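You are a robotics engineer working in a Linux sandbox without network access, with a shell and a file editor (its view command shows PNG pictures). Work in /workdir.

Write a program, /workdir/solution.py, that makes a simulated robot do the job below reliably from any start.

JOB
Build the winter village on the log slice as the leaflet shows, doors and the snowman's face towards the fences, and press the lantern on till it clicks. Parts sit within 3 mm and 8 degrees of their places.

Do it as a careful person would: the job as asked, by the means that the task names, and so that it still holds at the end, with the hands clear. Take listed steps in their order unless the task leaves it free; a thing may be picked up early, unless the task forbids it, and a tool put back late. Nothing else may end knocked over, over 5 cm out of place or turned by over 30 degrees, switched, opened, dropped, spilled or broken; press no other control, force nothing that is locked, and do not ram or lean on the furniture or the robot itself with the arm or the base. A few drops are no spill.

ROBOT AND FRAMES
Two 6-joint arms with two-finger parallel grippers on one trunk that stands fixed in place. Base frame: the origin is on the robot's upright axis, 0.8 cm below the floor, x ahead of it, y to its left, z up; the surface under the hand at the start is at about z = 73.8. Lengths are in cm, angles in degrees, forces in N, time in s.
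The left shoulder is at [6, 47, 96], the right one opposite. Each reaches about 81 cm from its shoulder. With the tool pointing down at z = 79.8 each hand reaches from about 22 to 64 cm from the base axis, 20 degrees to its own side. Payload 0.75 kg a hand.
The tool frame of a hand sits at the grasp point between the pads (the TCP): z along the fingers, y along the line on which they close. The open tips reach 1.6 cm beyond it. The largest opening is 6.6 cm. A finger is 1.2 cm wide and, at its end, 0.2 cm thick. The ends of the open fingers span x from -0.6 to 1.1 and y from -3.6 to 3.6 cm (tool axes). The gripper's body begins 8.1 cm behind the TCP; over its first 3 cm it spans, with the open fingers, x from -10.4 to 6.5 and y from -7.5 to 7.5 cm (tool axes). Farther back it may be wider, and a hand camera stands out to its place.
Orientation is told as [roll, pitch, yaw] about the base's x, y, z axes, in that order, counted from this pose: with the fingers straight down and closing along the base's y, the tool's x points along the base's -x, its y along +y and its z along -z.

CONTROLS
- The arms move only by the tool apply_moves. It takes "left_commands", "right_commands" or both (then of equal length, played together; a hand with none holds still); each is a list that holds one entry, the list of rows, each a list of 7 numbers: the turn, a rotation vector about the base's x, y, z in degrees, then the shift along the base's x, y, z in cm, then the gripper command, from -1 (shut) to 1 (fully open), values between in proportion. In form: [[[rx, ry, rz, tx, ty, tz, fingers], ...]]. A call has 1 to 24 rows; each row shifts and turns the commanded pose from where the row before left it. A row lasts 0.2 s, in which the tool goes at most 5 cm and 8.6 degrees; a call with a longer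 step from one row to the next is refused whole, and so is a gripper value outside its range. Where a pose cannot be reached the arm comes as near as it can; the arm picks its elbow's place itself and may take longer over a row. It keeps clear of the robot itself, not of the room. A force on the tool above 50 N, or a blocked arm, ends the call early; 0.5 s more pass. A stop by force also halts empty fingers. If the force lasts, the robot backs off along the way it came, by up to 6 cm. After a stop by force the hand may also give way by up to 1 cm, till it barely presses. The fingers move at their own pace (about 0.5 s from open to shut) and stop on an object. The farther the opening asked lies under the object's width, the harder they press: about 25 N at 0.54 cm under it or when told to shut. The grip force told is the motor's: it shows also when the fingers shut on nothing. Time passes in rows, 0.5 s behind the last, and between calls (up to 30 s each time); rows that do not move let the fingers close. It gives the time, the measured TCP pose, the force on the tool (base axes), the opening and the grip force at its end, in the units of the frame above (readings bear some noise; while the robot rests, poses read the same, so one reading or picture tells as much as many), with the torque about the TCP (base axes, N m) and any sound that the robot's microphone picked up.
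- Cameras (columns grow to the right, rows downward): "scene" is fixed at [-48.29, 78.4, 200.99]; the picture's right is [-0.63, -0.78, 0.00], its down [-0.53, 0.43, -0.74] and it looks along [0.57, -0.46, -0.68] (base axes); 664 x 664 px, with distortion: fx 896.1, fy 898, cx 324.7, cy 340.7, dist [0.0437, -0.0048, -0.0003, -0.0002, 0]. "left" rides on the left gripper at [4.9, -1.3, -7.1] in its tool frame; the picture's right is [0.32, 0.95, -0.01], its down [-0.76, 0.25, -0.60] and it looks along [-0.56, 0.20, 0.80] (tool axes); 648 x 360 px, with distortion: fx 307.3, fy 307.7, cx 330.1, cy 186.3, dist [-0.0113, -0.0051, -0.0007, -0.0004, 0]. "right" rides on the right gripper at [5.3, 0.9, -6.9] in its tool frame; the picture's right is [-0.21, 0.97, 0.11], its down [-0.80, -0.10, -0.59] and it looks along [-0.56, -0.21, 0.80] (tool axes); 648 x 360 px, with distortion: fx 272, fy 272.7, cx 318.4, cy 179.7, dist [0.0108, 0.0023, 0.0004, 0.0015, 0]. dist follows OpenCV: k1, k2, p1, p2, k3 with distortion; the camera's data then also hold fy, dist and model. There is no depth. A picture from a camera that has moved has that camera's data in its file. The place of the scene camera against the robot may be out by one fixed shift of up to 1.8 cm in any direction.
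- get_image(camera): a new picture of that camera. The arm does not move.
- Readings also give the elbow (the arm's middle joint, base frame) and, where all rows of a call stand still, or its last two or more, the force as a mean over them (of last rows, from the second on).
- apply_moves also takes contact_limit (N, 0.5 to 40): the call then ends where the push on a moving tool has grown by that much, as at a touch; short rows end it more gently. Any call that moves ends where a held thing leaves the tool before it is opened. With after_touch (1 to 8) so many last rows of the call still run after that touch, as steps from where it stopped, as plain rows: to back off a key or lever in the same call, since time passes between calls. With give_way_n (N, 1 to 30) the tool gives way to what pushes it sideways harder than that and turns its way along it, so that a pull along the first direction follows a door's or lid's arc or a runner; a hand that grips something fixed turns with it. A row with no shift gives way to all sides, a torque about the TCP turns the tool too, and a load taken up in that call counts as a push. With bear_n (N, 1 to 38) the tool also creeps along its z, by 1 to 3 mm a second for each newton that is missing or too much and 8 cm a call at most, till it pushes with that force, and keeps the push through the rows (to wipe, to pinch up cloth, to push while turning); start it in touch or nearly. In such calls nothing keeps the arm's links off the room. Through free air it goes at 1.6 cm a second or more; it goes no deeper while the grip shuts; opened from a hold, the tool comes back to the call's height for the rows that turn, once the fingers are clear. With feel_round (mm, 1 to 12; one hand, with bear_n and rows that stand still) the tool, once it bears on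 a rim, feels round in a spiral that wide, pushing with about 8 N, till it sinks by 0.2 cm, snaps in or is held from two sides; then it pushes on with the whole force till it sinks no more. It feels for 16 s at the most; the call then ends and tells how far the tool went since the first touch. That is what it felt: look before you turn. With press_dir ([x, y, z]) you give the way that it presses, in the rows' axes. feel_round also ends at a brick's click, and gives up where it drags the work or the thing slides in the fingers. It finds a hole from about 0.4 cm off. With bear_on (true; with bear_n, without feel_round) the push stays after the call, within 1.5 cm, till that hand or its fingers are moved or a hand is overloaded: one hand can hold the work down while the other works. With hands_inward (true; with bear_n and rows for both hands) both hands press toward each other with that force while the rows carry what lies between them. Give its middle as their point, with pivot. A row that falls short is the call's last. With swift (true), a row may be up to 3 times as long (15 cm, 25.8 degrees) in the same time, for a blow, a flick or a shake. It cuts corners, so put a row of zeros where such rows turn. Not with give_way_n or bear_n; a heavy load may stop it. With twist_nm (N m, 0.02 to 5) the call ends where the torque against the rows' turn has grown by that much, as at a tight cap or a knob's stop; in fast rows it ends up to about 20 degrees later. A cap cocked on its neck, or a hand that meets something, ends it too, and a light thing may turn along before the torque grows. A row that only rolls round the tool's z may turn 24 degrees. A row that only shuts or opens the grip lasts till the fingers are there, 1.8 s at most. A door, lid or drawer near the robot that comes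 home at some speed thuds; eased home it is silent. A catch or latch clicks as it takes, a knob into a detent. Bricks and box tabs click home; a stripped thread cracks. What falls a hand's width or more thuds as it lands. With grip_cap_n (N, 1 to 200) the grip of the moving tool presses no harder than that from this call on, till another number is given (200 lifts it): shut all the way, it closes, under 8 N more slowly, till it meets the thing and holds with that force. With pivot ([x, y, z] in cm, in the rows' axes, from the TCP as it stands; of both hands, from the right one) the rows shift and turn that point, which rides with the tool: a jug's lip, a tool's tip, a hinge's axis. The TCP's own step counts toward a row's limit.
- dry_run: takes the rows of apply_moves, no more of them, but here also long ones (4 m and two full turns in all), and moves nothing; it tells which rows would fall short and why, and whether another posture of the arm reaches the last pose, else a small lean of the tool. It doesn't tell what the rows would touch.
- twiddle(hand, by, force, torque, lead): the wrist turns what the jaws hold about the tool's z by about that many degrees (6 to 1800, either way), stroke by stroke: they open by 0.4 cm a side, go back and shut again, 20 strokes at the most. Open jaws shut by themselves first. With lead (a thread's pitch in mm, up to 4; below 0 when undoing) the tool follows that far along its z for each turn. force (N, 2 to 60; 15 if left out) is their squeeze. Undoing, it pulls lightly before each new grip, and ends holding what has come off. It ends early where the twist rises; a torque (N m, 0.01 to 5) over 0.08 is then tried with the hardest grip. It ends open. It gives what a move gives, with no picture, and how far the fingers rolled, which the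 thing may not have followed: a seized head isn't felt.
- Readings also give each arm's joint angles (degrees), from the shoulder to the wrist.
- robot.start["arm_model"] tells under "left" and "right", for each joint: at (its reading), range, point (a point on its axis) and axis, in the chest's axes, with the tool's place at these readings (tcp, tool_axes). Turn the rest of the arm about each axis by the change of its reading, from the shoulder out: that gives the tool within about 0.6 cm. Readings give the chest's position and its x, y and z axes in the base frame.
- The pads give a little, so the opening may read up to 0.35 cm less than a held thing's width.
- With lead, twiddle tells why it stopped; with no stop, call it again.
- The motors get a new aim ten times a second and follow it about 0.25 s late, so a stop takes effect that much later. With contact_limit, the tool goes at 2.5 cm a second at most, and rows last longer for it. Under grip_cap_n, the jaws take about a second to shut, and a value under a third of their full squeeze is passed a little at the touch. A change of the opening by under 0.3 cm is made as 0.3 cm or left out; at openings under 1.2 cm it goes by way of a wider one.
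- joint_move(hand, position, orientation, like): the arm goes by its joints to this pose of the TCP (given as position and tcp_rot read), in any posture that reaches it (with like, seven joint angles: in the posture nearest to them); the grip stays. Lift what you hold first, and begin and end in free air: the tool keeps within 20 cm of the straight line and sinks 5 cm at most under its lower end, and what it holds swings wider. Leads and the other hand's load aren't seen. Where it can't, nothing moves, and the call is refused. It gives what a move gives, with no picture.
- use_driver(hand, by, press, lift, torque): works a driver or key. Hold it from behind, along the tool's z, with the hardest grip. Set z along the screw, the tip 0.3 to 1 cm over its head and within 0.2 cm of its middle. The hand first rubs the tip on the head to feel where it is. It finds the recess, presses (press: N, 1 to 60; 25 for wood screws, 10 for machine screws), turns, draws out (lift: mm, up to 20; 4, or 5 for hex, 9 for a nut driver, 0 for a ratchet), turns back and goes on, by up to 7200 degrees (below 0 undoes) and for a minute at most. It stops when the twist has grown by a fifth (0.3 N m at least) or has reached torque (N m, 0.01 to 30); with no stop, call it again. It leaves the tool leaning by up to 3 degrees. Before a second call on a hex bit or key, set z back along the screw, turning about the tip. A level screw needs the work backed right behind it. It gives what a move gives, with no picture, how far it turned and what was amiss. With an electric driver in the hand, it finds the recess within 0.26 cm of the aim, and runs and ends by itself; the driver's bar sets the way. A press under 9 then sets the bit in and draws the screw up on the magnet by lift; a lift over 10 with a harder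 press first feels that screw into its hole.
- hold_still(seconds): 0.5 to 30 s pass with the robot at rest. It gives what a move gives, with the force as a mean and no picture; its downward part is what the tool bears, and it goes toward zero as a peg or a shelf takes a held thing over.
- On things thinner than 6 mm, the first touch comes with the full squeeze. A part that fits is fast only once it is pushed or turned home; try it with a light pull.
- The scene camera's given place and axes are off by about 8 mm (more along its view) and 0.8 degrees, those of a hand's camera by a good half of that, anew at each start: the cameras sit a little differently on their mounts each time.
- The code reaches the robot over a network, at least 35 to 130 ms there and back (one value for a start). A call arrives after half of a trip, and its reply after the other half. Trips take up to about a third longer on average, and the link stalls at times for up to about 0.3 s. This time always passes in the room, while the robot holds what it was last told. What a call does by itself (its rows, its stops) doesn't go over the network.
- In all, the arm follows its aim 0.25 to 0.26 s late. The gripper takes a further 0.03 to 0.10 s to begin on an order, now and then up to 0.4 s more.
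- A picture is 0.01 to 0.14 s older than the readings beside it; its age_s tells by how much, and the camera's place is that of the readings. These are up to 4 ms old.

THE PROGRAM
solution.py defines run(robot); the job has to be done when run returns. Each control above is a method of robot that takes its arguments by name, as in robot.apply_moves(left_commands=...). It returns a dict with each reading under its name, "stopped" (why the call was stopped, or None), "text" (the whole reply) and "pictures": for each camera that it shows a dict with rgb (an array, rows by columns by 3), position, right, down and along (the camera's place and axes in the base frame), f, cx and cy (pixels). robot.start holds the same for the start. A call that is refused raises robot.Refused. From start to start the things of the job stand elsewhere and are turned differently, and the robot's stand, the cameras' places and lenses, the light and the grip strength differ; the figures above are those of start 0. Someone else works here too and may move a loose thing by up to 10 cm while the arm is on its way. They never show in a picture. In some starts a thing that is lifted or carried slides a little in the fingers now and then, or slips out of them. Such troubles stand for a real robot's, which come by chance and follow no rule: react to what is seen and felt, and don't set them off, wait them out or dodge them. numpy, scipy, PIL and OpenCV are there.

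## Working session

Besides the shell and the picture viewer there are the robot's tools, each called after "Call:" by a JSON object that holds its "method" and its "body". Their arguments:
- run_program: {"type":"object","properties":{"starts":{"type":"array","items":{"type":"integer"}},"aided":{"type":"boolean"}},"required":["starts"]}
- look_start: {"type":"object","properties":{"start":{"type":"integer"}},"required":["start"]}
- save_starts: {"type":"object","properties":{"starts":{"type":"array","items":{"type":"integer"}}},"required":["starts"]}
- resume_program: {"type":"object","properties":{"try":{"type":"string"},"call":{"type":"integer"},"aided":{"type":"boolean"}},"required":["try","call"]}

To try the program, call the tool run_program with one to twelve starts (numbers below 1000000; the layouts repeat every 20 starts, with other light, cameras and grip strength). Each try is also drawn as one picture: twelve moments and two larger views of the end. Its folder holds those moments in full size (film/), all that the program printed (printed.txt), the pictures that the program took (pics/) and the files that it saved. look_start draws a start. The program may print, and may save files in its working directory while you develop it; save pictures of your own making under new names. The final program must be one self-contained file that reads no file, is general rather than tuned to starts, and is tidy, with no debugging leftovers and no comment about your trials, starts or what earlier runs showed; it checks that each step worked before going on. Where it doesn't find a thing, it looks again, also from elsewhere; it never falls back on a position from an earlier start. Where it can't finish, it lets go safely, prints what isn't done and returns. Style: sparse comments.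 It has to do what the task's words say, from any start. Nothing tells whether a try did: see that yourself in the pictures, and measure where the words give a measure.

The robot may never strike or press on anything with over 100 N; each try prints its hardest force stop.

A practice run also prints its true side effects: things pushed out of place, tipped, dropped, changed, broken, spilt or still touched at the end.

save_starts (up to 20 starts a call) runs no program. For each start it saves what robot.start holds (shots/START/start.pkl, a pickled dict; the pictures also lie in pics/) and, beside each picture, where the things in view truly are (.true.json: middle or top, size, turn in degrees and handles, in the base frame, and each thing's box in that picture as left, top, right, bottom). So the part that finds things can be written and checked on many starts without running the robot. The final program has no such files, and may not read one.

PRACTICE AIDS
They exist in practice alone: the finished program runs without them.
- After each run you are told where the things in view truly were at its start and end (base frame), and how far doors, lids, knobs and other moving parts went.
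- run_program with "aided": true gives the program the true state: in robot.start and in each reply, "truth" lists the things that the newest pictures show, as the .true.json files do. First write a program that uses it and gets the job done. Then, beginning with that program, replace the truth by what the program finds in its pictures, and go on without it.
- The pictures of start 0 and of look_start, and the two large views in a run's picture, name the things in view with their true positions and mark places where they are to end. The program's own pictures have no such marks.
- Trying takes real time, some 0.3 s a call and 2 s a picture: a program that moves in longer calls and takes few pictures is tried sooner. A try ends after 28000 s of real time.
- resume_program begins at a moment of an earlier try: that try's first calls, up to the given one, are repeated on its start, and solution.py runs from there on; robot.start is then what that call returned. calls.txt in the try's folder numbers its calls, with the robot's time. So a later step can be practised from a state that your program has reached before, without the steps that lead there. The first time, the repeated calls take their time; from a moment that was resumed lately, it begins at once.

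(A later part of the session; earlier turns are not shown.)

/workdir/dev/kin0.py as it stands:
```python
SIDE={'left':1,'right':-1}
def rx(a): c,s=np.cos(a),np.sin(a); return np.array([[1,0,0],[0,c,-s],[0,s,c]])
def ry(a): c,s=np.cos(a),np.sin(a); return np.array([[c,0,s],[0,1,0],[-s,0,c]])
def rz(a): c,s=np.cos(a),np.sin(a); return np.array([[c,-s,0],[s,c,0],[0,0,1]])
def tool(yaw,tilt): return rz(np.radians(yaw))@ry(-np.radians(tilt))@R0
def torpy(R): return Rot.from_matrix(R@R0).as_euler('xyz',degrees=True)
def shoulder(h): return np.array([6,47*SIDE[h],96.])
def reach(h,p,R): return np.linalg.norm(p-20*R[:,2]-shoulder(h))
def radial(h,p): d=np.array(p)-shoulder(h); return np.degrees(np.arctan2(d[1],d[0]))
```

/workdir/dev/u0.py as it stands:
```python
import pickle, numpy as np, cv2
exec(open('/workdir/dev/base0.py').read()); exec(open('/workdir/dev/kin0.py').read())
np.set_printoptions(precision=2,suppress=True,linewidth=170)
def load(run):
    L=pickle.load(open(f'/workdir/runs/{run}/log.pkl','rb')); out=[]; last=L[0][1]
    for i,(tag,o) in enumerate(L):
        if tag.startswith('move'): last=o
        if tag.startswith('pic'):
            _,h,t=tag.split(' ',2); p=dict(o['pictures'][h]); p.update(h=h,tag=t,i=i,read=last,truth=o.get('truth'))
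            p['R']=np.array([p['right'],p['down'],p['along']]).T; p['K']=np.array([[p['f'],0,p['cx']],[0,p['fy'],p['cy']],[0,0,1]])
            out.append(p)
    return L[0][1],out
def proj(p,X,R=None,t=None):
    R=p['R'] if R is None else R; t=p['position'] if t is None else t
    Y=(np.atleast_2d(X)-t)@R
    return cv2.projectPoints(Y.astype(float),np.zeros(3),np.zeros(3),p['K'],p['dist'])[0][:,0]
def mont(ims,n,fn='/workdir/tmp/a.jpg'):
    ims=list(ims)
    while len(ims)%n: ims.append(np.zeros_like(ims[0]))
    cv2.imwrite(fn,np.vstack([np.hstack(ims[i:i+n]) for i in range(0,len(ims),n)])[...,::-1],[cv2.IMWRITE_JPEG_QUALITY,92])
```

View /workdir/tmp/a.jpg

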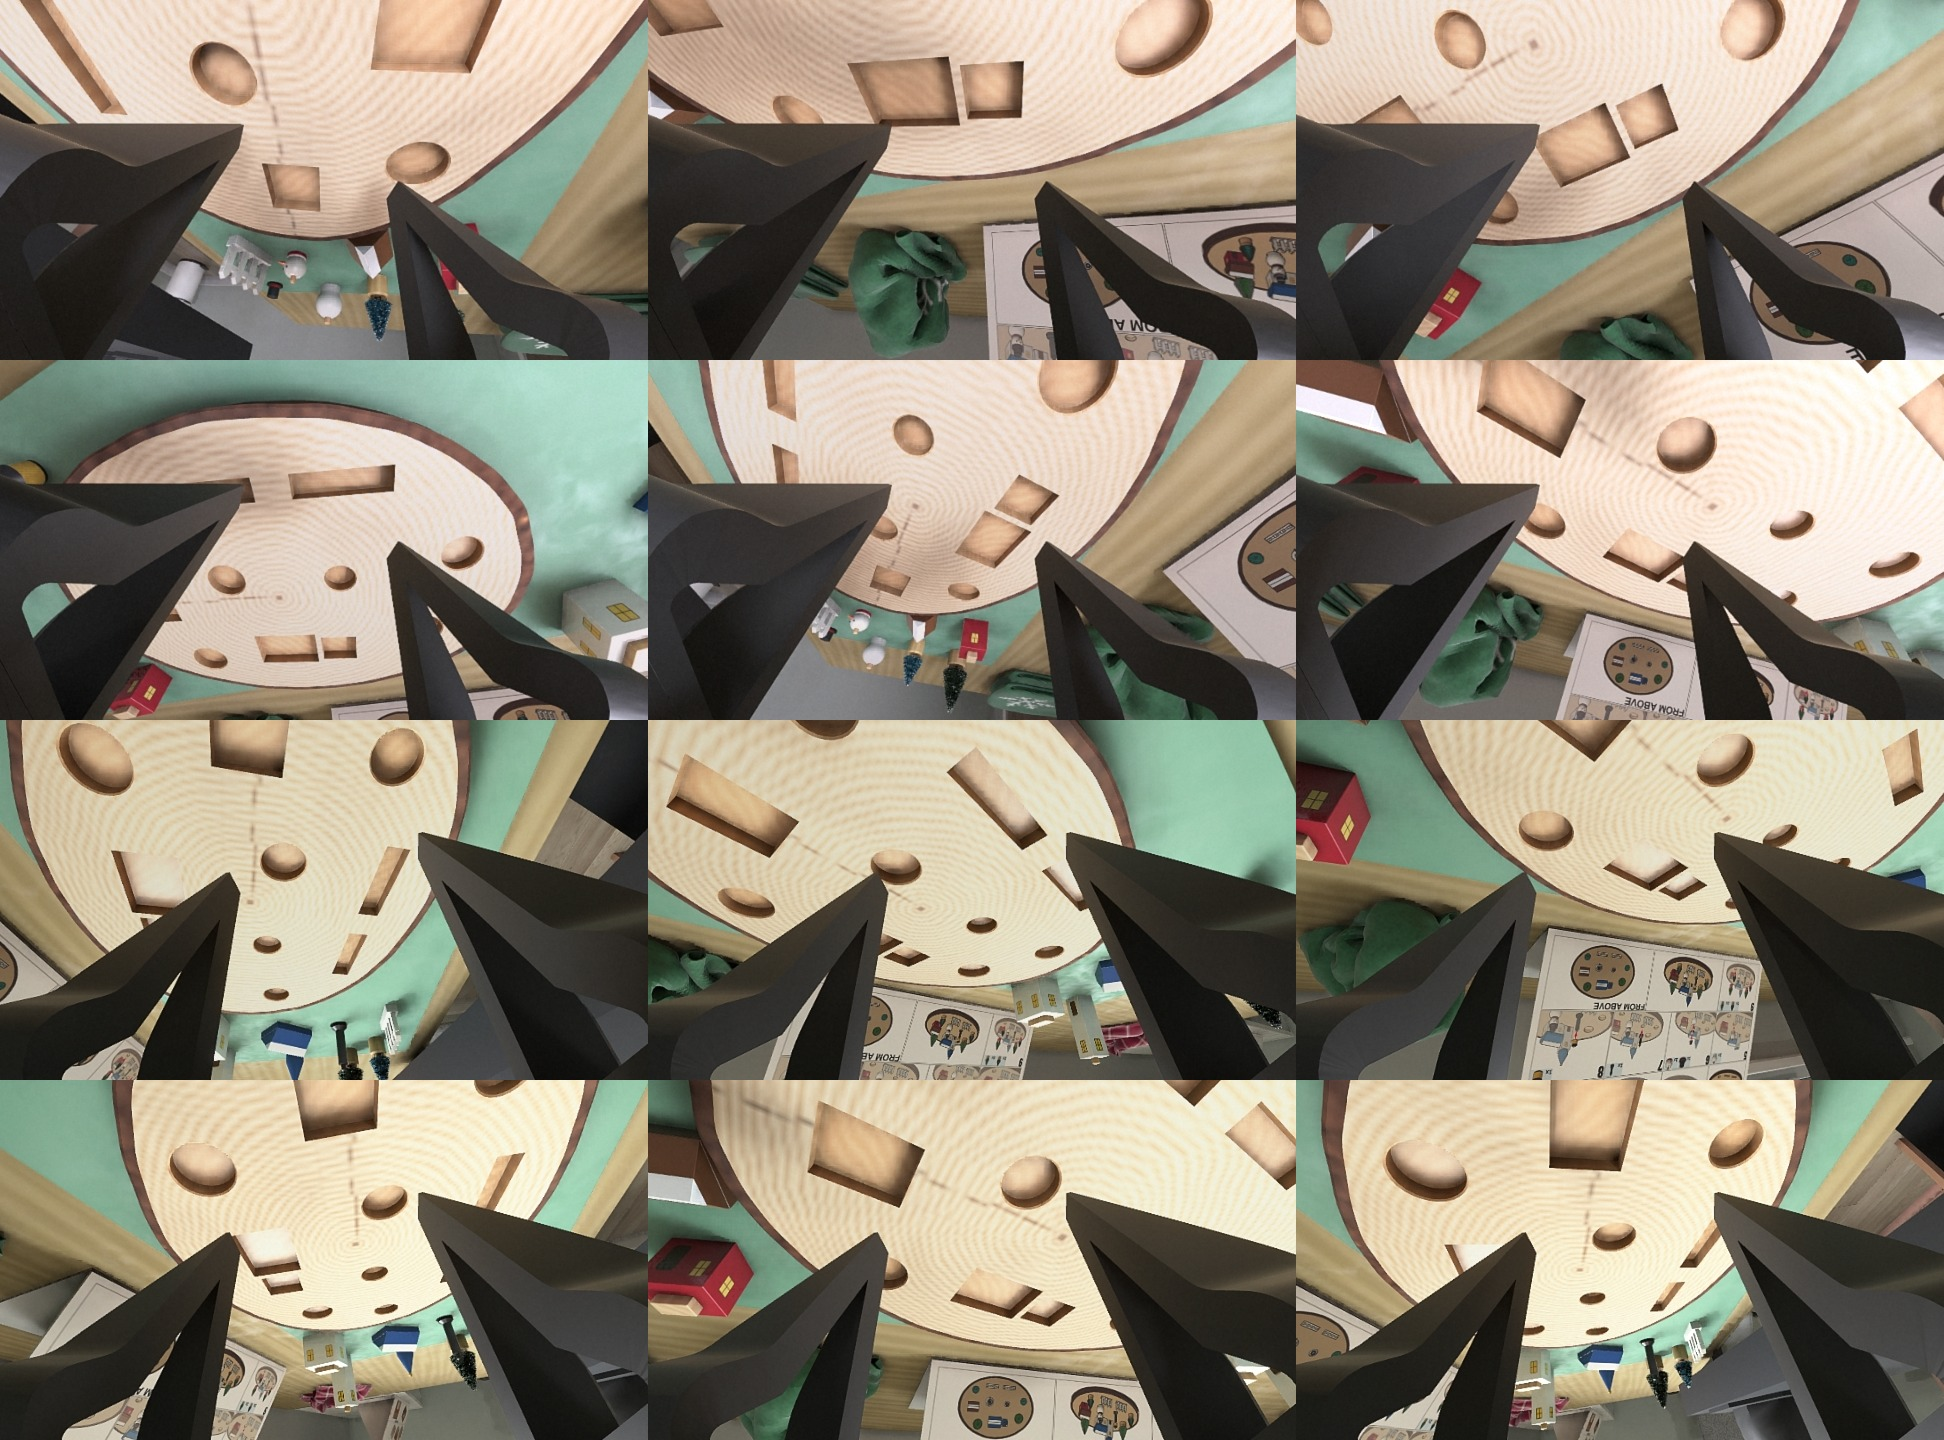

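View /workdir/tmp/b.jpg

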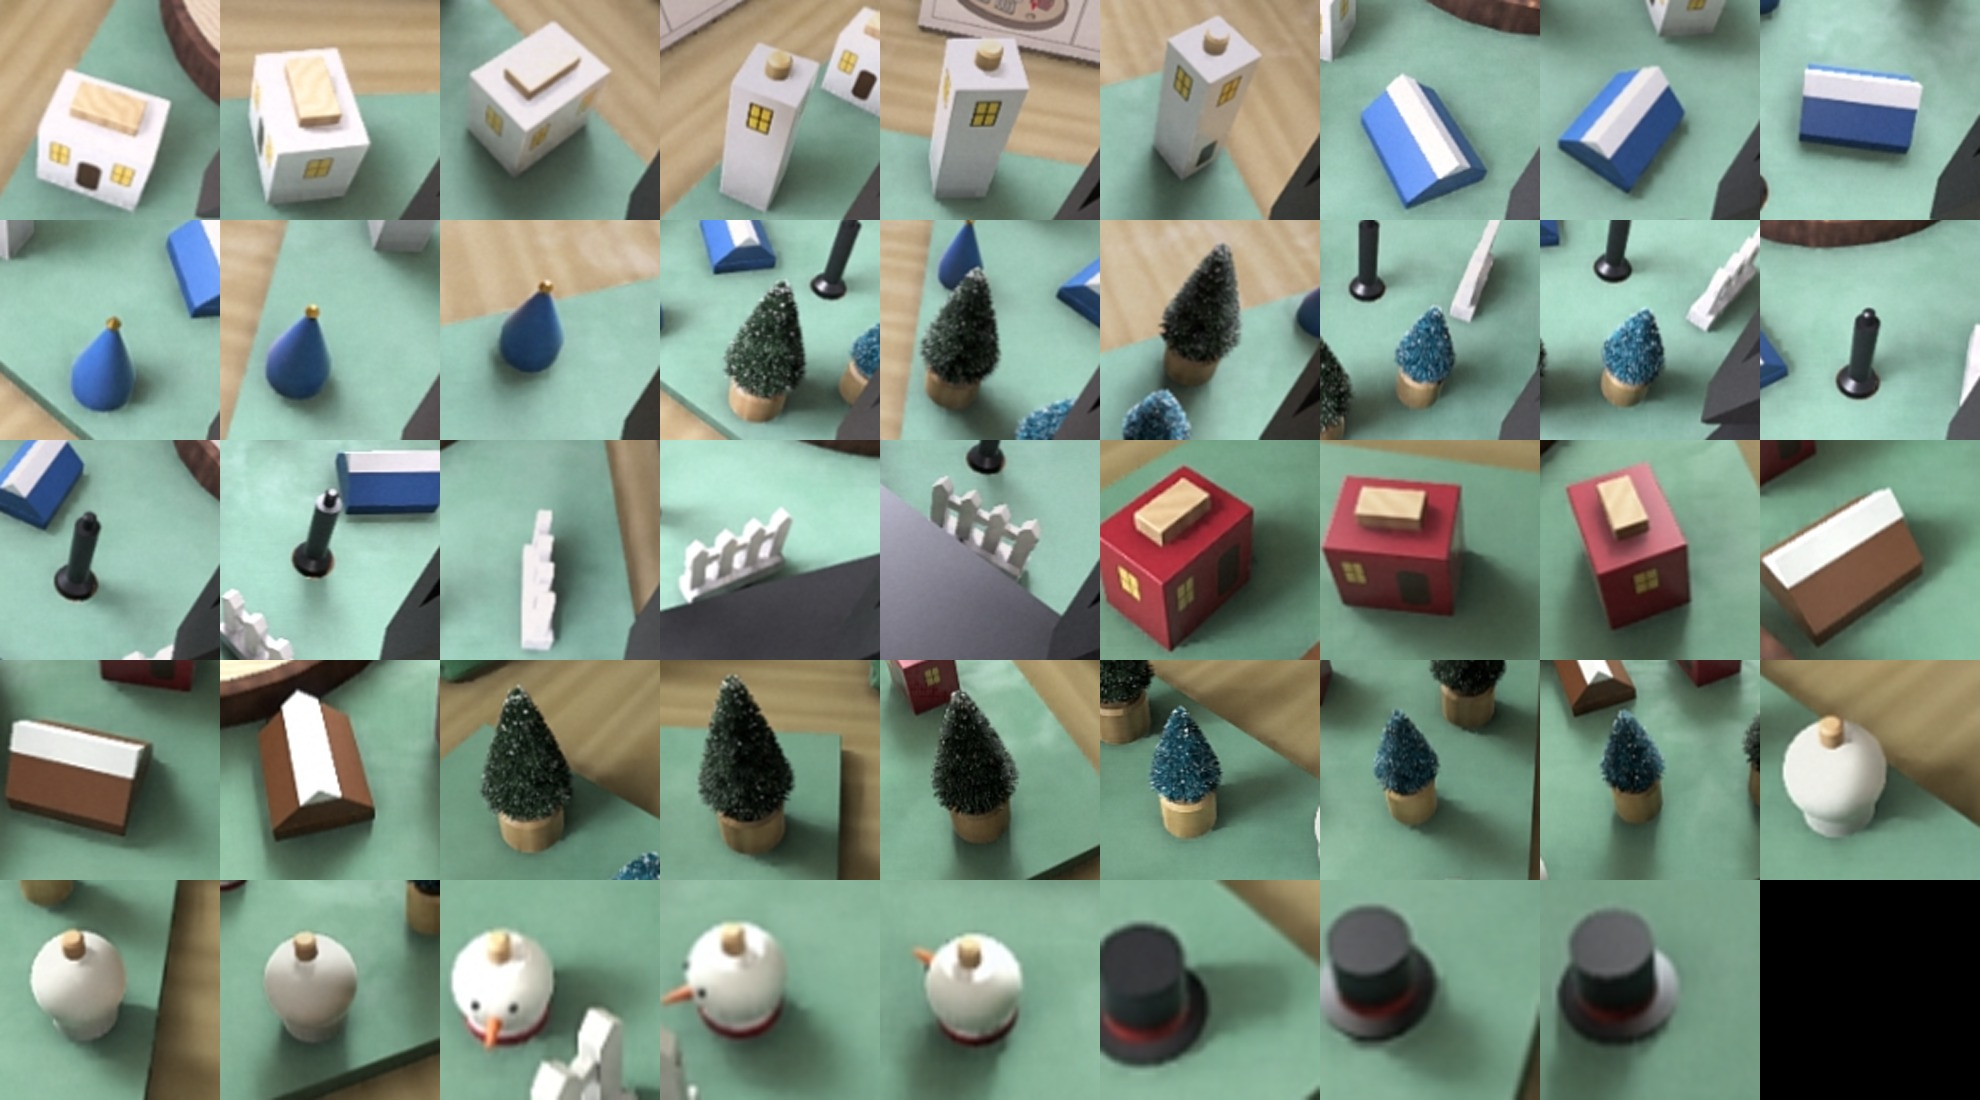

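```bash
cd /workdir && python3 - <<'E'
exec(open('/workdir/dev/u0.py').read())
ims=[]
for run in ['004_start6']:
    st,P=load(run); L=st['truth'][0]
    for p in [P[0]]:
        s=40; g=np.stack(np.meshgrid(np.arange(-20*s,20*s)/s,-np.arange(-15*s,15*s)/s),-1).reshape(-1,2)
        X=np.c_[g,np.zeros(len(g))]@rz(np.radians(L['yaw'])).T+[*L['centre'][:2],L['foot_top_z'][1]]
        u=proj(p,X).reshape(30*s,40*s,2).astype(np.float32)
        im=cv2.remap(p['rgb'],u[...,0],u[...,1],cv2.INTER_CUBIC)
        o=im.copy()
        for k in range(-20,20):
            cv2.line(o,((k+20)*s,0),((k+20)*s,30*s),(0,0,255),1+(k%5==0)); cv2.line(o,(0,(k+15)*s),(40*s,(k+15)*s),(0,0,255),1+(k%5==0))
        ims.append(cv2.addWeighted(im,.75,o,.25,0))
mont(ims,1)
E
```

```text
(no output)
```

View /workdir/tmp/a.jpg

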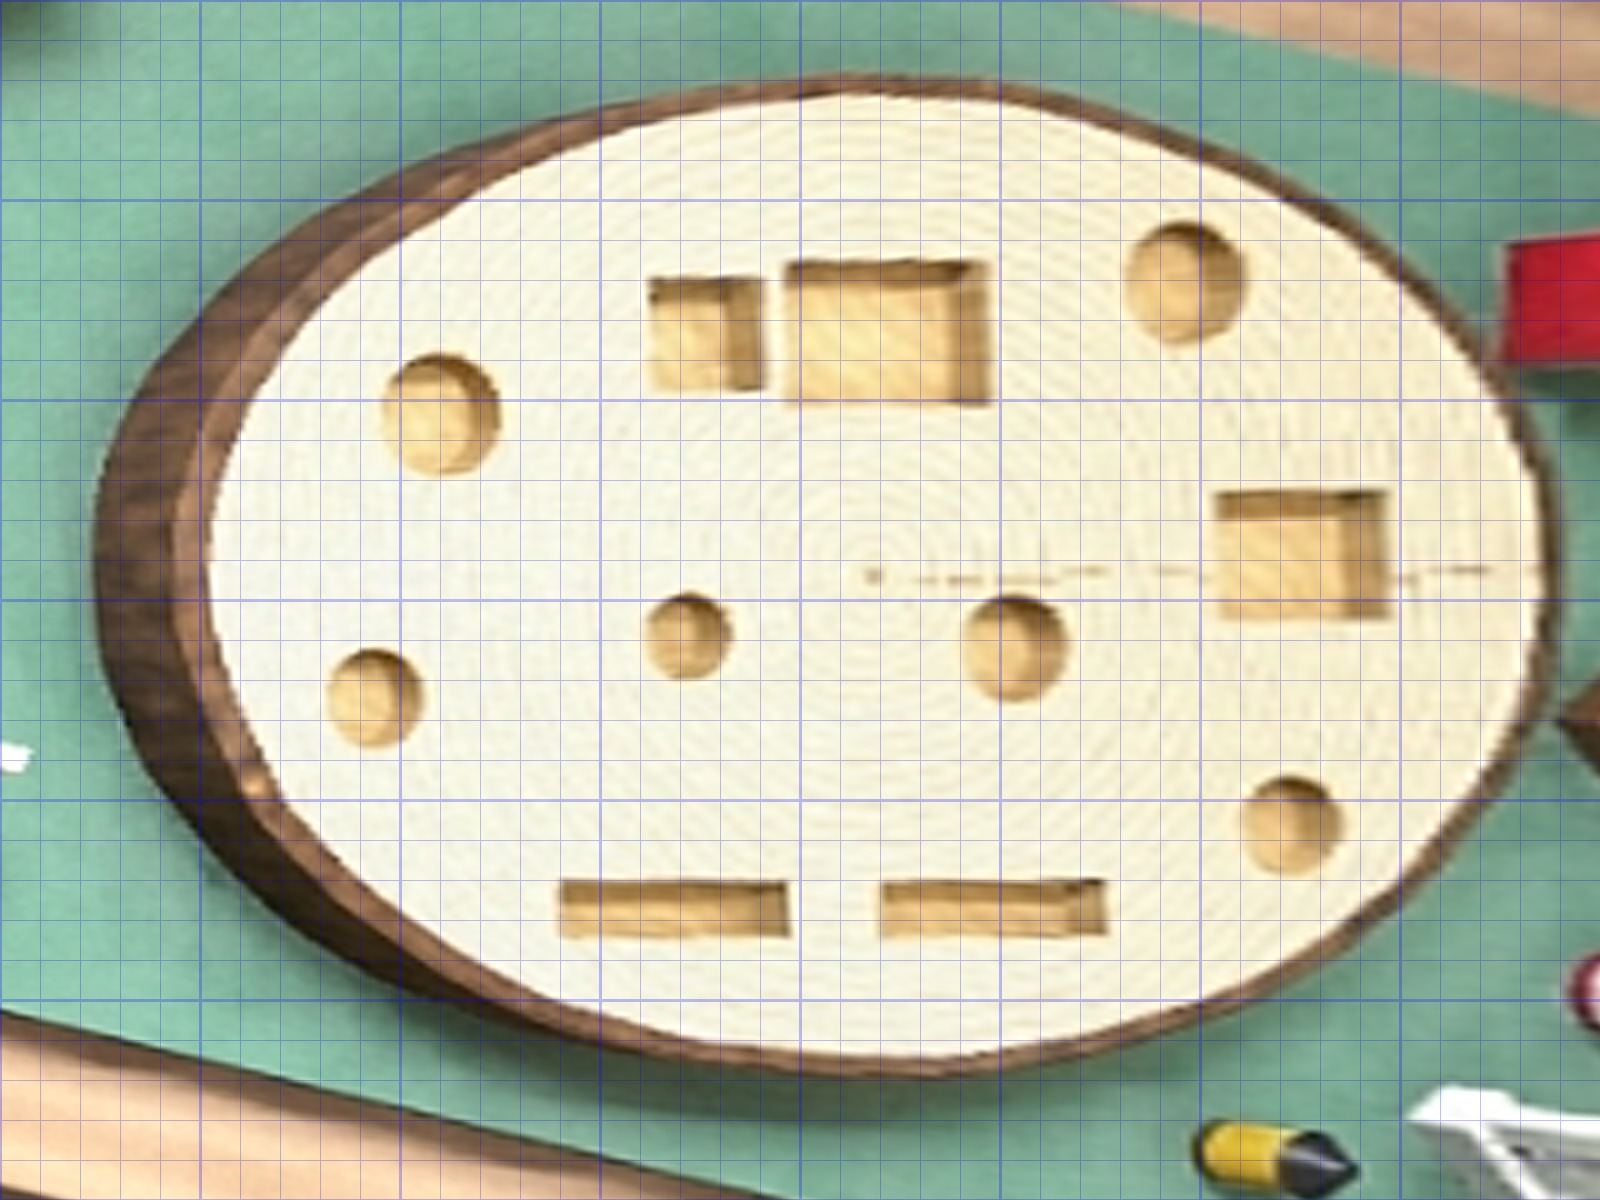

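```bash
cd /workdir && ls -la --time-style=full-iso runs/004_start11/ runs/004_start6/ | grep -E "solution|log.pkl"; ls -la --time-style=full-iso runs/004_start*/pics/000_left.png; cat > dev/logfit0.py <<'E'
exec(open('/workdir/dev/u0.py').read())
from scipy.optimize import least_squares
from scipy.ndimage import map_coordinates
RECT=np.array([[-3.9,6,2.9,2.9],[.55,6,5.1,3.7],[10.8,.5,4.3,3.3],[-4.7,-8.2,5.7,1.5],[3.2,-8.2,5.7,1.5]])
CIRC=np.array([[-10.5,4,3.],[8,7.2,3],[-12.1,-3,2.45],[10.5,-6.2,2.45],[-4.4,-1.5,2.15],[3.7,-1.8,2.65]])
NF=24
M0=np.r_[RECT.ravel(),CIRC.ravel(),np.zeros(2*NF+1)]
def model(m):
    P=[];N=[];G=[]
    for i,(x,y,w,h) in enumerate(m[:20].reshape(-1,4)):
        w0,h0=RECT[i,2:]
        for s in(-1,1):
            for a in np.linspace(-.42,.42,int(w0*3)): P.append([x+a*w,y+s*h/2]);N.append([0,s]);G.append(i)
            for a in np.linspace(-.36,.36,int(h0*3)): P.append([x+s*w/2,y+a*h]);N.append([s,0]);G.append(i)
    for i,(x,y,d) in enumerate(m[20:38].reshape(-1,3)):
        for a in np.arange(28)*2*np.pi/28: P.append([x+d/2*np.cos(a),y+d/2*np.sin(a)]);N.append([np.cos(a),np.sin(a)]);G.append(5+i)
    a=np.arange(240)*2*np.pi/240; k=np.arange(1,NF+1)
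    r=m[38]+np.cos(a[:,None]*k)@m[39:39+NF]+np.sin(a[:,None]*k)@m[39+NF:]
    n=np.c_[np.cos(a)/16.4,np.sin(a)/11.9]; n/=np.linalg.norm(n,axis=1)[:,None]
    P=np.r_[P,np.c_[16.4*np.cos(a),11.9*np.sin(a)]+r[:,None]*n]; N=np.r_[N,-n]; G=np.r_[G,[11]*240]
    return np.c_[P,np.zeros(len(P))],np.c_[N,np.zeros(len(P))],G
def pin(p,T,X):
    Y=X@T[:3,:3].T+T[:3,3]; return Y[:,:2]/np.maximum(Y[:,2:],.1)*[p['f'],p['fy']]+[p['cx'],p['cy']]
def se3(v):
    T=np.eye(4); T[:3,:3]=Rot.from_rotvec(v[:3]).as_matrix(); T[:3,3]=v[3:]; return T
def mk(R,t):
    T=np.eye(4); T[:3,:3]=R; T[:3,3]=t; return T
def prep(p,fm):
    p['u']=cv2.undistort(p['rgb'],p['K'],p['dist']); p['g']=cv2.GaussianBlur(p['u'].astype(np.float32)@np.float32([.1,.3,.6]),(0,0),.6)
    p['ok']=cv2.erode(cv2.undistort((~fm).astype(np.uint8),p['K'],p['dist']),np.ones((9,9)),borderValue=0)
def normals(p,T,P,N):
    u=pin(p,T,P); t=pin(p,T,P+.01*np.cross(N,[0,0,1]))-u; n=t[:,::-1]*[1,-1]; n/=np.linalg.norm(n,axis=1)[:,None]+1e-12
    n*=np.sign(((pin(p,T,P+.01*N)-u)*n).sum(1))[:,None]; return u,n
def samp(im,u): return map_coordinates(im,[u[...,1],u[...,0]],order=1,mode='constant')
def measure(p,T,P,N,rng):
    u,n=normals(p,T,P,N); s=np.arange(-rng-1,rng+1.01,.5)
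    U=u[:,None]+s[:,None]*n[:,None]; v=samp(p['g'],U); g=(v[:,2:]-v[:,:-2])*(samp(p['ok'],U[:,1:-1])>0); s=s[1:-1]
    k=np.argmax((np.sqrt(np.maximum(g,0))*np.exp(-.5*(s/rng)**2))[:,1:-1]*(g[:,1:-1]>=g[:,2:])*(g[:,1:-1]>=g[:,:-2]),1)+1; i=np.arange(len(u))
    a,b,c=g[i,k-1],g[i,k],g[i,k+1]; d=s[k]+.5*np.clip(.5*(a-c)/np.minimum(a-2*b+c,-1e-6),-1,1)
    ok=(b>5)&(b>=a)&(b>=c)&(samp(p['ok'],u)>0)
    return np.where(ok)[0],(u+d[:,None]*n)[ok],n[ok],(samp(p['ok'],u)>0).sum()
def fit(p,T,P,N,rngs):
    for rng in rngs:
        i,q,n,tot=measure(p,T,P,N,rng)
        r=least_squares(lambda v:np.r_[((pin(p,se3(v)@T,P[i])-q)*n).sum(1),v*[30,30,30,1,1,1]],np.zeros(6),loss='cauchy',f_scale=max(.4,rng/5)); T=se3(r.x)@T
    return T,(abs(r.fun[:-6])<1).sum()/max(tot,1),np.median(abs(r.fun))
def coarse(p,T,P,N):
    g=cv2.GaussianBlur(p['g'],(0,0),3); gx,gy=np.gradient(g)[::-1]; m=np.hypot(gx,gy)+3; gx=gx/m*p['ok'];gy=gy/m*p['ok']
    u,n=normals(p,T,P,N); best=[]
    for a in np.arange(-8,8.1,1):
        for b in np.arange(-8,8.1,1):
            for c in(-4,-2,0,2,4):
                Q=se3(np.r_[np.radians([a,b,c]),0,0,0])@T; u=pin(p,Q,P[::3]); best.append(((samp(gx,u)*n[::3,0]+samp(gy,u)*n[::3,1]).sum(),Q))
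    return max(best,key=lambda x:x[0])[1]
if __name__=='__main__':
    V=[]; P,N,G=model(M0)
    for run in ['004_start11','004_start6']:
        st,Ps=load(run); L=st['truth'][0]; TL=mk(rz(np.radians(L['yaw'])),[*L['centre'][:2],L['foot_top_z'][1]])
        for h in SIDE:
            Q=[p for p in Ps if p['h']==h and p['tag']!='finger']
            fm=np.percentile([p['rgb'][...,1] for p in Q],70,axis=0)<105; fm[330:]=True
            for p in Q:
                if p['tag']!='log': continue
                prep(p,fm); p['run']=run; p['T0']=np.linalg.inv(mk(Rot.from_matrix(p['R']).as_matrix(),p['position']))@TL
                T,q,e=fit(p,coarse(p,p['T0'],P,N),P,N,[12,8,5,3,2]); p['T']=T;p['TL']=TL
                D=p['T0']@np.linalg.inv(T)
                print(run,h,p['i'],'%.2f %.2f'%(q,e),Rot.from_matrix(D[:3,:3]).as_rotvec(degrees=True),D[:3,3]) if p['i']%4==0 or q<.5 else 0
                if q>.4: V.append(p)
    m=M0.copy()
    for it in range(5):
        P,N,G=model(m); J=np.stack([(model(m+1e-3*e)[0]-P)/1e-3 for e in np.eye(len(m))],-1)
        H=np.eye(len(m))*30; g=30*(M0-m); es=[]
        for p in V:
            p['T'],q,e=fit(p,p['T'],P,N,[3,2]); es.append((q,e)); T=p['T']
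            i,q,n,_=measure(p,T,P,N,3); u=pin(p,T,P[i]); r=((q-u)*n).sum(1); w=1/(1+(r/.5)**2)
            A=np.stack([((pin(p,se3(1e-4*e)@T,P[i])-u)*n).sum(1)/1e-4 for e in np.eye(6)],1)
            B=np.stack([((pin(p,T,P[i]+1e-4*e)-u)*n).sum(1)/1e-4 for e in np.eye(3)],1); B=np.einsum('ij,ijk->ik',B,J[i])
            B=B-A@np.linalg.solve(A.T*w@A,A.T*w@B); H+=B.T*w@B; g+=B.T*w@r
        m+=np.linalg.solve(H,g); print(len(V),np.mean(es,0))
    np.set_printoptions(precision=3); print(m[:20].reshape(-1,4),m[20:38].reshape(-1,3),m[38],m[39:39+NF],m[39+NF:],sep='\n')
    pickle.dump((m,[{k:v for k,v in p.items() if k not in('rgb','u','g','ok')} for p in V]),open('/workdir/tmp/logfit.pkl','wb'))
    s=50; g=np.stack(np.meshgrid(np.arange(-18*s,18*s)/s,-np.arange(-13.5*s,13.5*s)/s),-1).reshape(-1,2); X=np.c_[g,np.zeros(len(g))]; acc=0;W=1e-9
    for p in V:
        if p['run']!='004_start11': continue
        u=pin(p,p['T'],X).reshape(27*s,36*s,2).astype(np.float32); w=cv2.remap(p['ok'],u,None,0)/np.linalg.norm(X@p['T'][:3,:3].T+p['T'][:3,3],axis=1).reshape(27*s,36*s)**6*1e6
        acc=acc+cv2.remap(p['u'],u,None,1)*w[...,None];W=W+w
    mont([(acc/W[...,None]).astype(np.uint8)],1)
E
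time python3 dev/logfit0.py
```

```text
-rw-r--r-- 1 agent agent 75169108 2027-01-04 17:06:49.929167283 +0000 log.pkl
-rw-r--r-- 1 agent agent     3666 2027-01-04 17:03:04.081777124 +0000 solution.py
-rw-r--r-- 1 agent agent 75879935 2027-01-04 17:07:03.229167844 +0000 log.pkl
-rw-r--r-- 1 agent agent     3666 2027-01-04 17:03:04.685172016 +0000 solution.py
-rw-r--r-- 1 agent agent 359871 1970-01-01 00:00:00.000000000 +0000 runs/004_start11/pics/000_left.png
-rw-r--r-- 1 agent agent 347556 1970-01-01 00:00:00.000000000 +0000 runs/004_start6/pics/000_left.png
004_start11 left 12 0.85 0.22 [-1.26 -3.34 -1.91] [-0.22 -0.05 -1.02]
004_start11 left 21 0.38 0.42 [ 2.6   1.33 -0.76] [-0.13 -0.15  0.03]
004_start11 left 24 0.75 0.38 [ 0.17 -2.48 -3.  ] [-0.37  0.17 -1.15]
004_start11 left 33 0.41 0.39 [ 0.59 -5.29 -1.8 ] [ 0.43 -0.14 -0.77]
004_start11 left 36 0.78 0.52 [-3.29  0.75 -1.83] [-0.62  0.3  -0.63]
004_start11 left 48 0.84 0.38 [-0.73 -1.02 -2.95] [-0.59  0.27 -1.24]
004_start11 left 60 0.94 0.31 [-3.87  0.02 -0.28] [-0.61  0.33 -0.59]
004_start11 right 156 0.75 0.35 [-0.32 -1.81  2.6 ] [-0.28 -0.48 -1.43]
004_start11 right 168 0.76 0.38 [-0.14 -2.07  2.13] [-0.52 -0.18 -0.96]
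004_start11 right 180 0.77 0.33 [-0.11 -1.6   2.23] [-0.65 -0.37 -1.21]
004_start11 right 192 0.89 0.19 [ 0.33 -2.44  2.37] [-0.46  0.12 -1.2 ]
004_start11 right 204 0.71 0.35 [ 0.17 -1.57  2.31] [-0.79 -0.08 -0.85]
004_start11 right 216 0.87 0.37 [ 0.22 -1.29  2.16] [-1.08 -0.04 -0.93]
004_start6 left 12 0.67 0.29 [-0.24  0.74  5.38] [ 0.53  0.03 -0.27]
004_start6 left 24 0.71 0.35 [-2.69  0.48  4.5 ] [ 0.37 -0.39 -0.07]
004_start6 left 36 0.74 0.36 [-1.69  0.42  5.49] [ 0.27 -0.15 -0.21]
004_start6 left 48 0.85 0.38 [ 3.4  -2.53  3.36] [0.89 0.24 0.06]
004_start6 left 60 0.92 0.25 [ 2.33 -0.08  5.49] [ 0.24  0.77 -0.12]
004_start6 right 168 0.73 0.46 [-0.18  3.05 -4.  ] [-0.69  0.17 -0.72]
004_start6 right 180 0.79 0.30 [-0.13  2.85 -4.24] [-0.52 -0.01 -0.68]
004_start6 right 192 0.73 0.45 [-1.36  2.83 -3.19] [-0.72 -0.01 -0.9 ]
004_start6 right 204 0.83 0.38 [-1.53  3.21 -3.45] [-0.84 -0.05 -0.85]
004_start6 right 216 0.74 0.35 [-0.69  2.46 -4.17] [-0.7  -0.07 -0.71]
87 [0.8  0.35]
87 [0.93 0.19]
87 [0.95 0.16]
87 [0.95 0.16]
87 [0.95 0.16]
[[-3.826  6.058  2.864  2.864]
 [ 0.608  6.053  5.078  3.665]
 [10.767  0.505  4.276  3.269]
 [-4.838 -8.258  5.692  1.458]
 [ 3.028 -8.256  5.683  1.46 ]]
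[[-10.394   4.024   3.098]
 [  8.008   7.216   3.097]
 [-12.091  -3.014   2.489]
 [ 10.42   -6.226   2.507]
 [ -4.359  -1.507   2.205]
 [  3.683  -1.809   2.711]]
0.028156911251329818
[ 0.157 -0.012  0.013 -0.001  0.008 -0.001  0.    -0.    -0.003  0.001 -0.031 -0.002 -0.002 -0.002  0.001 -0.009 -0.002  0.     0.    -0.001  0.001 -0.01  -0.002  0.001]
[ 0.013 -0.016  0.004 -0.002  0.048  0.001  0.003 -0.001  0.002 -0.001  0.013  0.    -0.001  0.001 -0.002  0.012  0.001 -0.001 -0.    -0.001  0.001 -0.01  -0.002 -0.   ]
real	0m24.421s
user	0m35.598s
sys	0m2.041s
```

View /workdir/tmp/a.jpg

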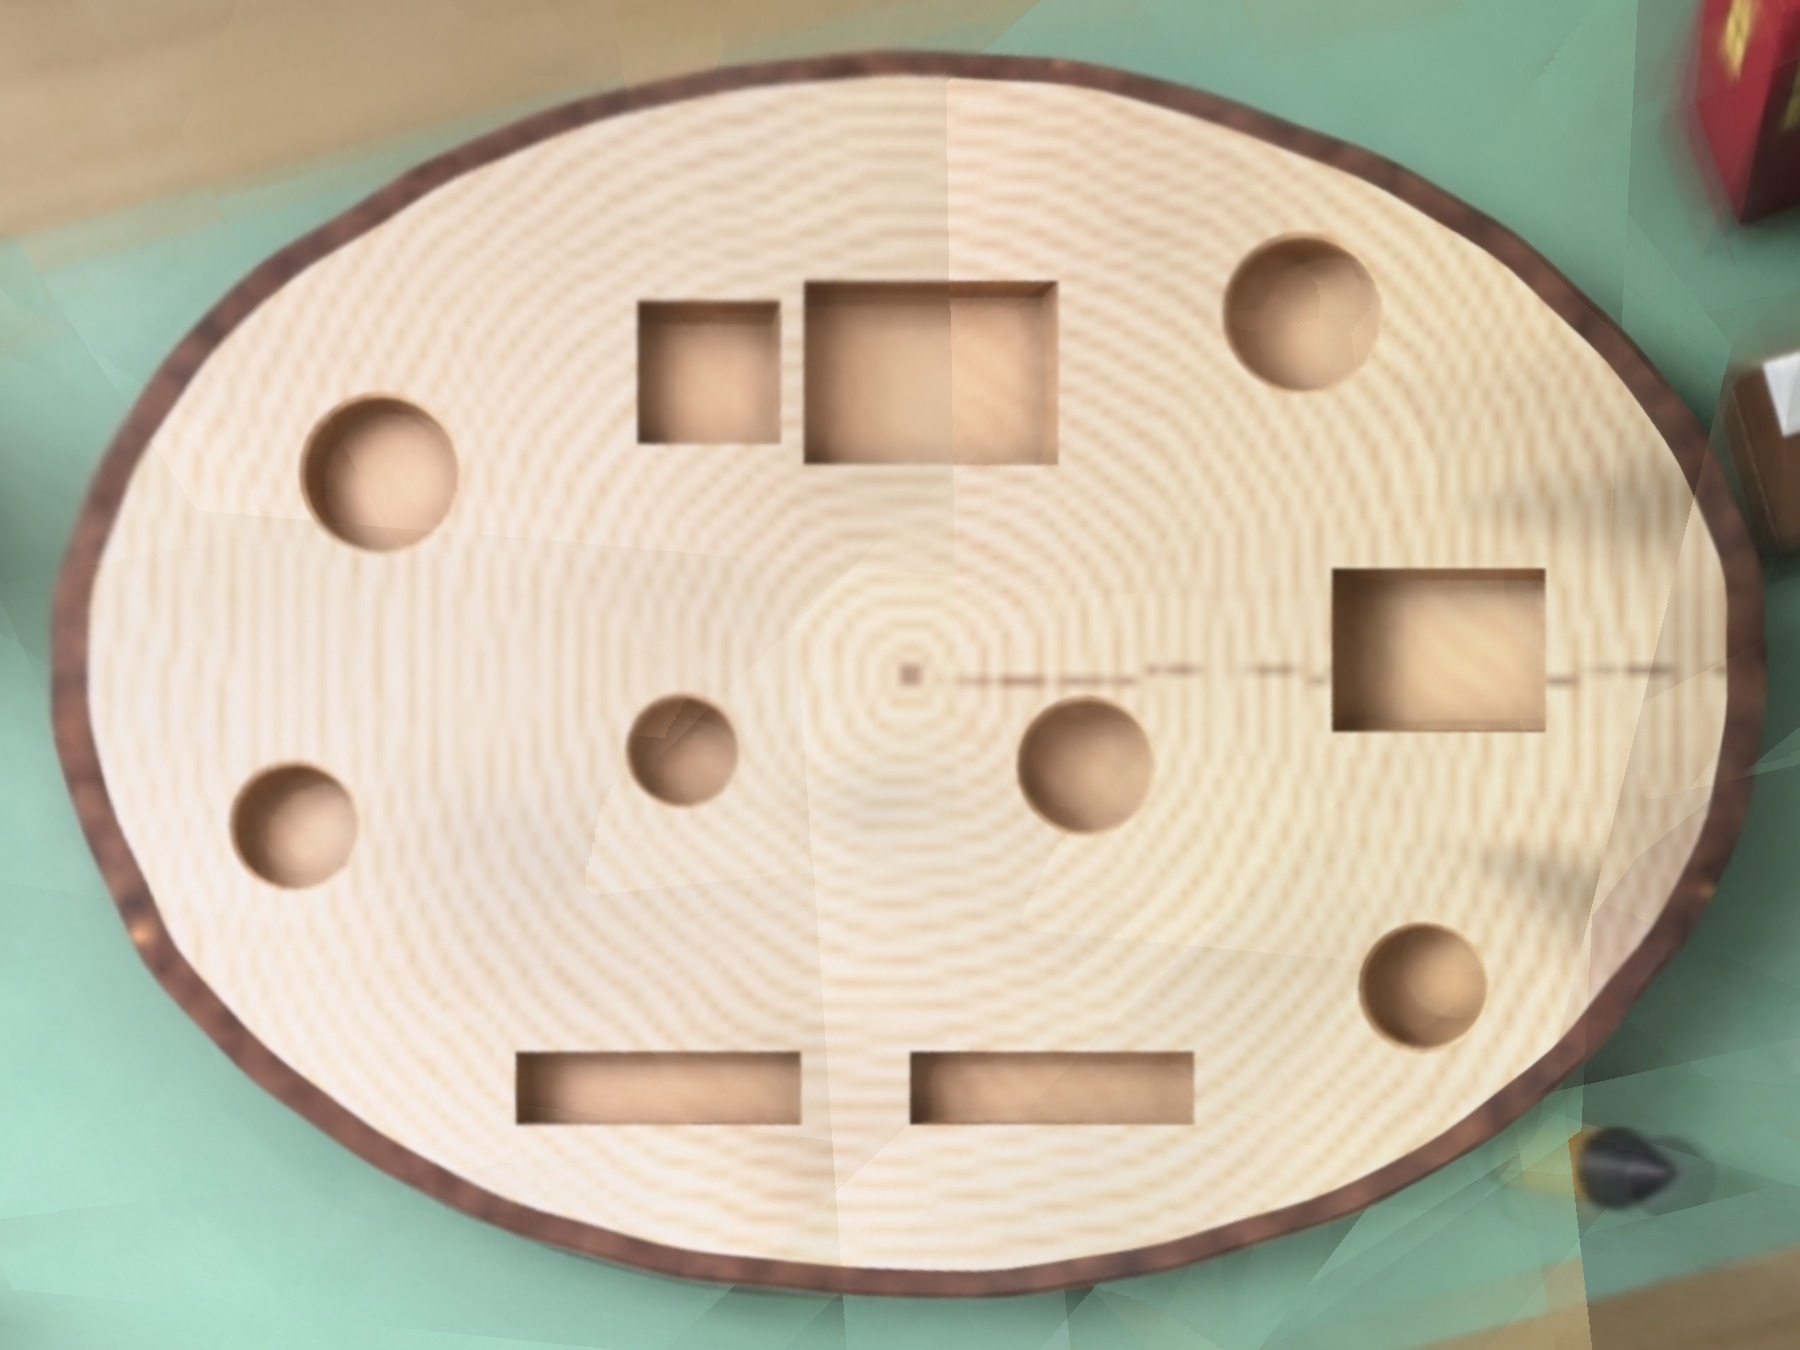

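```bash
cd /workdir && cat > dev/kinfit0.py <<'E'
__name__='x'
exec(open('/workdir/dev/logfit0.py').read())
m,V=pickle.load(open('/workdir/tmp/logfit.pkl','rb'))
IDX=[0,1,3,4,5,6]
def fk(am,q):
    T=np.eye(4); ax=[];pt=[]
    for j,k in enumerate(IDX):
        a=np.array(am['axis'][k]);a/=np.linalg.norm(a);p=np.array(am['point'][k])+[0,0,96]
        ax.append(T[:3,:3]@a);pt.append(T[:3,:3]@p+T[:3,3])
        R=Rot.from_rotvec(a*np.radians(q[j]-am['at'][k])).as_matrix(); T=T@mk(R,p-R@p)
    return T@mk(Rot.from_matrix(np.array(am['tool_axes']).T).as_matrix(),np.array(am['tcp'])+[0,0,96]),np.array(ax),np.array(pt)
def grav(T,ax,pt):
    ms=[(1,(pt[1]+pt[2])/2,.8),(2,(pt[2]+pt[4])/2,.7),(5,pt[4]+9*T[:3,2],.8)]
    return np.array([sum(np.cross(c-pt[j],[0,0,-m*.0981])@ax[j] for k,c,m in ms if k>=j) for j in range(6)])
for run in ['004_start11','004_start6']:
    st=pickle.load(open(f'/workdir/runs/{run}/log.pkl','rb'))[0][1]
    for h in SIDE:
        am=st['arm_model'][h]; Q=[p for p in V if p['run']==run and p['h']==h]
        for p in Q:
            p['q']=np.array(p['read'][h+'_joint angles'])[IDX]; p['F'],ax,pt=fk(am,p['q']); p['tau']=grav(p['F'],ax,pt)
            p['C']=mk(Rot.from_matrix(p['R']).as_matrix(),p['position']); T=p['T'].copy(); T=T@mk(np.eye(3),[.2,0,0]); T[:3,3]/=1.0078; p['M']=np.linalg.inv(T)
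        print(run,h,'fk err',np.abs([p['F'][:3,3]-p['read'][h+'_position'] for p in Q]).max(0))
        def res(x,full=False):
            out=[]
            for p in Q:
                C=fk(am,p['q']+x[:6]+x[6:12]*p['tau'])[0]@np.linalg.inv(p['F'])@p['C']@se3(np.r_[np.radians(x[12:15]),x[15:18]])
                M=p['M'].copy(); M[:3,3]*=1+x[24]/100
                M=p['TL']@se3(np.r_[np.radians(x[18:21]),x[21:24]])@M
                out.append(np.r_[Rot.from_matrix(M[:3,:3]@C[:3,:3].T).as_rotvec(degrees=True),M[:3,3]-C[:3,3]])
            out=np.array(out)
            return out if full else np.r_[(out/[.3,.3,.3,.1,.1,.1]).ravel(),x/sig]
        for g in[1e-3,2]:
            sig=np.r_[[4]*6,[g]*6,[3]*3,[.5]*3,.01,.01,.4,.05,.05,.05,1]
            x=least_squares(res,np.zeros(25)).x; r=res(x,True)
            print(' off',x[:6],'k',x[6:12],'cam',x[12:18],'log',x[20:],'\n   rms',r.std(0))
        if run=='004_start11':
            for p,e,pp in zip(Q[:12],r,[Q[0]]+Q):
                _,ax,pt=fk(am,p['q']); J=np.r_[ax.T,np.cross(ax,p['C'][:3,3]-pt).T*np.pi/180]
                print('   ',p['q'].round(),np.linalg.solve(J,e),np.sign(p['q']-pp['q']))
E
python3 dev/kinfit0.py
```

```text
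004_start11 left fk err [0.06 0.06 0.07]
 off [-0.81 -0.96  1.47  3.32 -2.46 -0.81] k [ 0.  0.  0.  0. -0.  0.] cam [-0.47 -0.65  0.82 -0.2   0.   -0.75] log [-0.36  0.11  0.13 -0.02 -0.48] 
   rms [0.07 0.11 0.04 0.08 0.09 0.07]
 off [-0.83 -1.88  1.42  3.34 -2.34 -0.72] k [-0.    0.1   0.04  0.41 -0.22 -0.  ] cam [-0.46 -0.66  0.86 -0.2  -0.06 -0.67] log [-0.3   0.09  0.1  -0.01 -0.35] 
   rms [0.12 0.13 0.04 0.08 0.08 0.04]
    [ 45.  49.  64.  16.  65. -79.] [ 0.02 -0.65  1.24  0.06 -0.9  -0.14] [0. 0. 0. 0. 0. 0.]
    [41. 36. 86. -4. 43. 10.] [-0.06 -0.12  0.19  0.08 -0.05 -0.17] [-1. -1.  1. -1. -1.  1.]
    [ 42.  54.  48.  -1.  88. -10.] [-0.03 -0.7   1.29  0.03 -0.72  0.03] [ 1.  1. -1.  1.  1. -1.]
    [ 50.  26. 102.  -0.  53.  16.] [-0.01  0.14 -0.17  0.12  0.1  -0.05] [ 1. -1.  1.  1. -1.  1.]
    [ 36.  32.  91.  14.  52. -64.] [-0.02 -0.08  0.18  0.02 -0.21 -0.05] [-1.  1. -1.  1. -1. -1.]
    [48. 36. 88.  1. 59. 13.] [-0.01  0.04  0.02  0.08 -0.1  -0.03] [ 1.  1. -1. -1.  1.  1.]
    [38. 30. 97.  3. 62. 14.] [-0.08  0.14 -0.16  0.05  0.08 -0.13] [-1. -1.  1.  1.  1.  1.]
    [33. 40. 75.  7. 70. 47.] [-0.05 -0.4   0.73 -0.1  -0.63  0.03] [-1.  1. -1.  1.  1.  1.]
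    [55. 54. 48.  3. 81. 40.] [ 0.   -1.05  2.09  0.04 -1.45 -0.04] [ 1.  1. -1. -1.  1. -1.]
    [ 54.  35.  90.   8.  54. -65.] [ 0.13  0.    0.08 -0.1  -0.16  0.22] [-1. -1.  1.  1. -1. -1.]
    [48. 31. 95. -2. 58. 63.] [-0.09  0.07 -0.03  0.12 -0.06 -0.11] [-1. -1.  1. -1.  1.  1.]
    [ 48.   7. 104.   8.  53. -15.] [ 0.2   0.27 -0.45 -0.23  0.33  0.32] [ 1. -1.  1.  1. -1. -1.]
004_start11 right fk err [0.06 0.06 0.08]
 off [-0.29 -0.14  0.11  0.3   0.4   1.59] k [-0. -0. -0. -0. -0.  0.] cam [-0.07 -1.22  1.19 -0.27 -0.12 -0.96] log [-0.52  0.04 -0.02 -0.01  0.15] 
   rms [0.06 0.07 0.05 0.03 0.03 0.03]
 off [-0.29 -0.09  0.59  0.29  0.38  1.59] k [-0.   -0.   -0.15 -0.27 -0.11  0.  ] cam [-0.04 -1.22  1.18 -0.27 -0.11 -0.98] log [-0.53  0.03 -0.02 -0.01  0.17] 
   rms [0.06 0.07 0.05 0.03 0.03 0.03]
    [ 58.  57.  41.   4.  80. -56.] [-0.03  0.08 -0.2   0.    0.1  -0.02] [0. 0. 0. 0. 0. 0.]
    [65. 50. 59. -2. 57.  5.] [ 0.   -0.09  0.14  0.09 -0.12 -0.11] [ 1. -1.  1. -1. -1.  1.]
    [55. 45. 66. -1. 50.  3.] [ 0.01  0.04 -0.06  0.01  0.08  0.02] [-1. -1.  1.  1. -1. -1.]
    [ 51.  51.  56.  13.  62. -47.] [ 0.   -0.05  0.16  0.02 -0.14 -0.05] [-1.  1. -1.  1.  1. -1.]
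    [59. 60. 38. -3. 76. 20.] [ 0.04  0.16 -0.28 -0.04  0.15  0.01] [ 1.  1. -1. -1.  1.  1.]
    [ 50.  52.  56.  18.  67. -67.] [ 0.05 -0.01  0.1  -0.04 -0.14  0.01] [-1. -1.  1.  1. -1. -1.]
    [59. 48. 60. -4. 68. 10.] [-0.   -0.12  0.23  0.03 -0.16 -0.08] [ 1. -1.  1. -1.  1.  1.]
    [55. 62. 30. -2. 89. 68.] [ 0.05  0.71 -1.38 -0.09  0.86  0.12] [-1.  1. -1.  1.  1.  1.]
    [60. 55. 49.  1. 76. -4.] [ 0.   -0.09  0.13  0.06 -0.07 -0.02] [ 1. -1.  1.  1. -1. -1.]
    [61. 54. 49. -1. 63.  4.] [-0.01  0.04 -0.04  0.04 -0.01 -0.06] [ 1. -1.  1. -1. -1.  1.]
    [ 59.  62.  29.   6.  88. -66.] [-0.05  0.23 -0.51  0.09  0.27  0.02] [-1.  1. -1.  1.  1. -1.]
    [ 52.  50.  66.  10.  55. -42.] [ 0.04  0.04 -0.02  0.02  0.02  0.01] [-1. -1.  1.  1. -1.  1.]
004_start6 left fk err [0.06 0.04 0.07]
 off [ 0.88  0.91 -1.14 -2.98  1.6  -2.37] k [ 0. -0. -0. -0. -0.  0.] cam [ 0.13  0.4   0.25  0.39  0.16 -0.28] log [ 0.29 -0.07 -0.04 -0.01  0.41] 
   rms [0.14 0.11 0.13 0.05 0.05 0.06]
 off [ 0.87  1.33 -0.36 -3.01  1.51 -2.33] k [-0.   -0.04 -0.25 -1.11 -0.42  0.  ] cam [ 0.23  0.39  0.29  0.4   0.21 -0.36] log [ 0.28 -0.06 -0.04 -0.    0.39] 
   rms [0.14 0.1  0.11 0.04 0.05 0.05]
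004_start6 right fk err [0.06 0.05 0.08]
 off [ 0.54 -0.01 -0.31 -1.18  0.12 -3.  ] k [-0. -0. -0.  0. -0.  0.] cam [ 0.    0.55 -0.54 -0.28 -0.   -0.65] log [ 0.25  0.01 -0.01  0.01  0.14] 
   rms [0.09 0.06 0.09 0.03 0.03 0.06]
 off [ 0.54  0.23  0.03 -1.17  0.14 -3.  ] k [-0.   -0.03 -0.11  0.28  0.03 -0.  ] cam [-0.02  0.55 -0.53 -0.28  0.   -0.65] log [ 0.25  0.01 -0.    0.    0.13] 
   rms [0.09 0.06 0.09 0.03 0.04 0.05]
```

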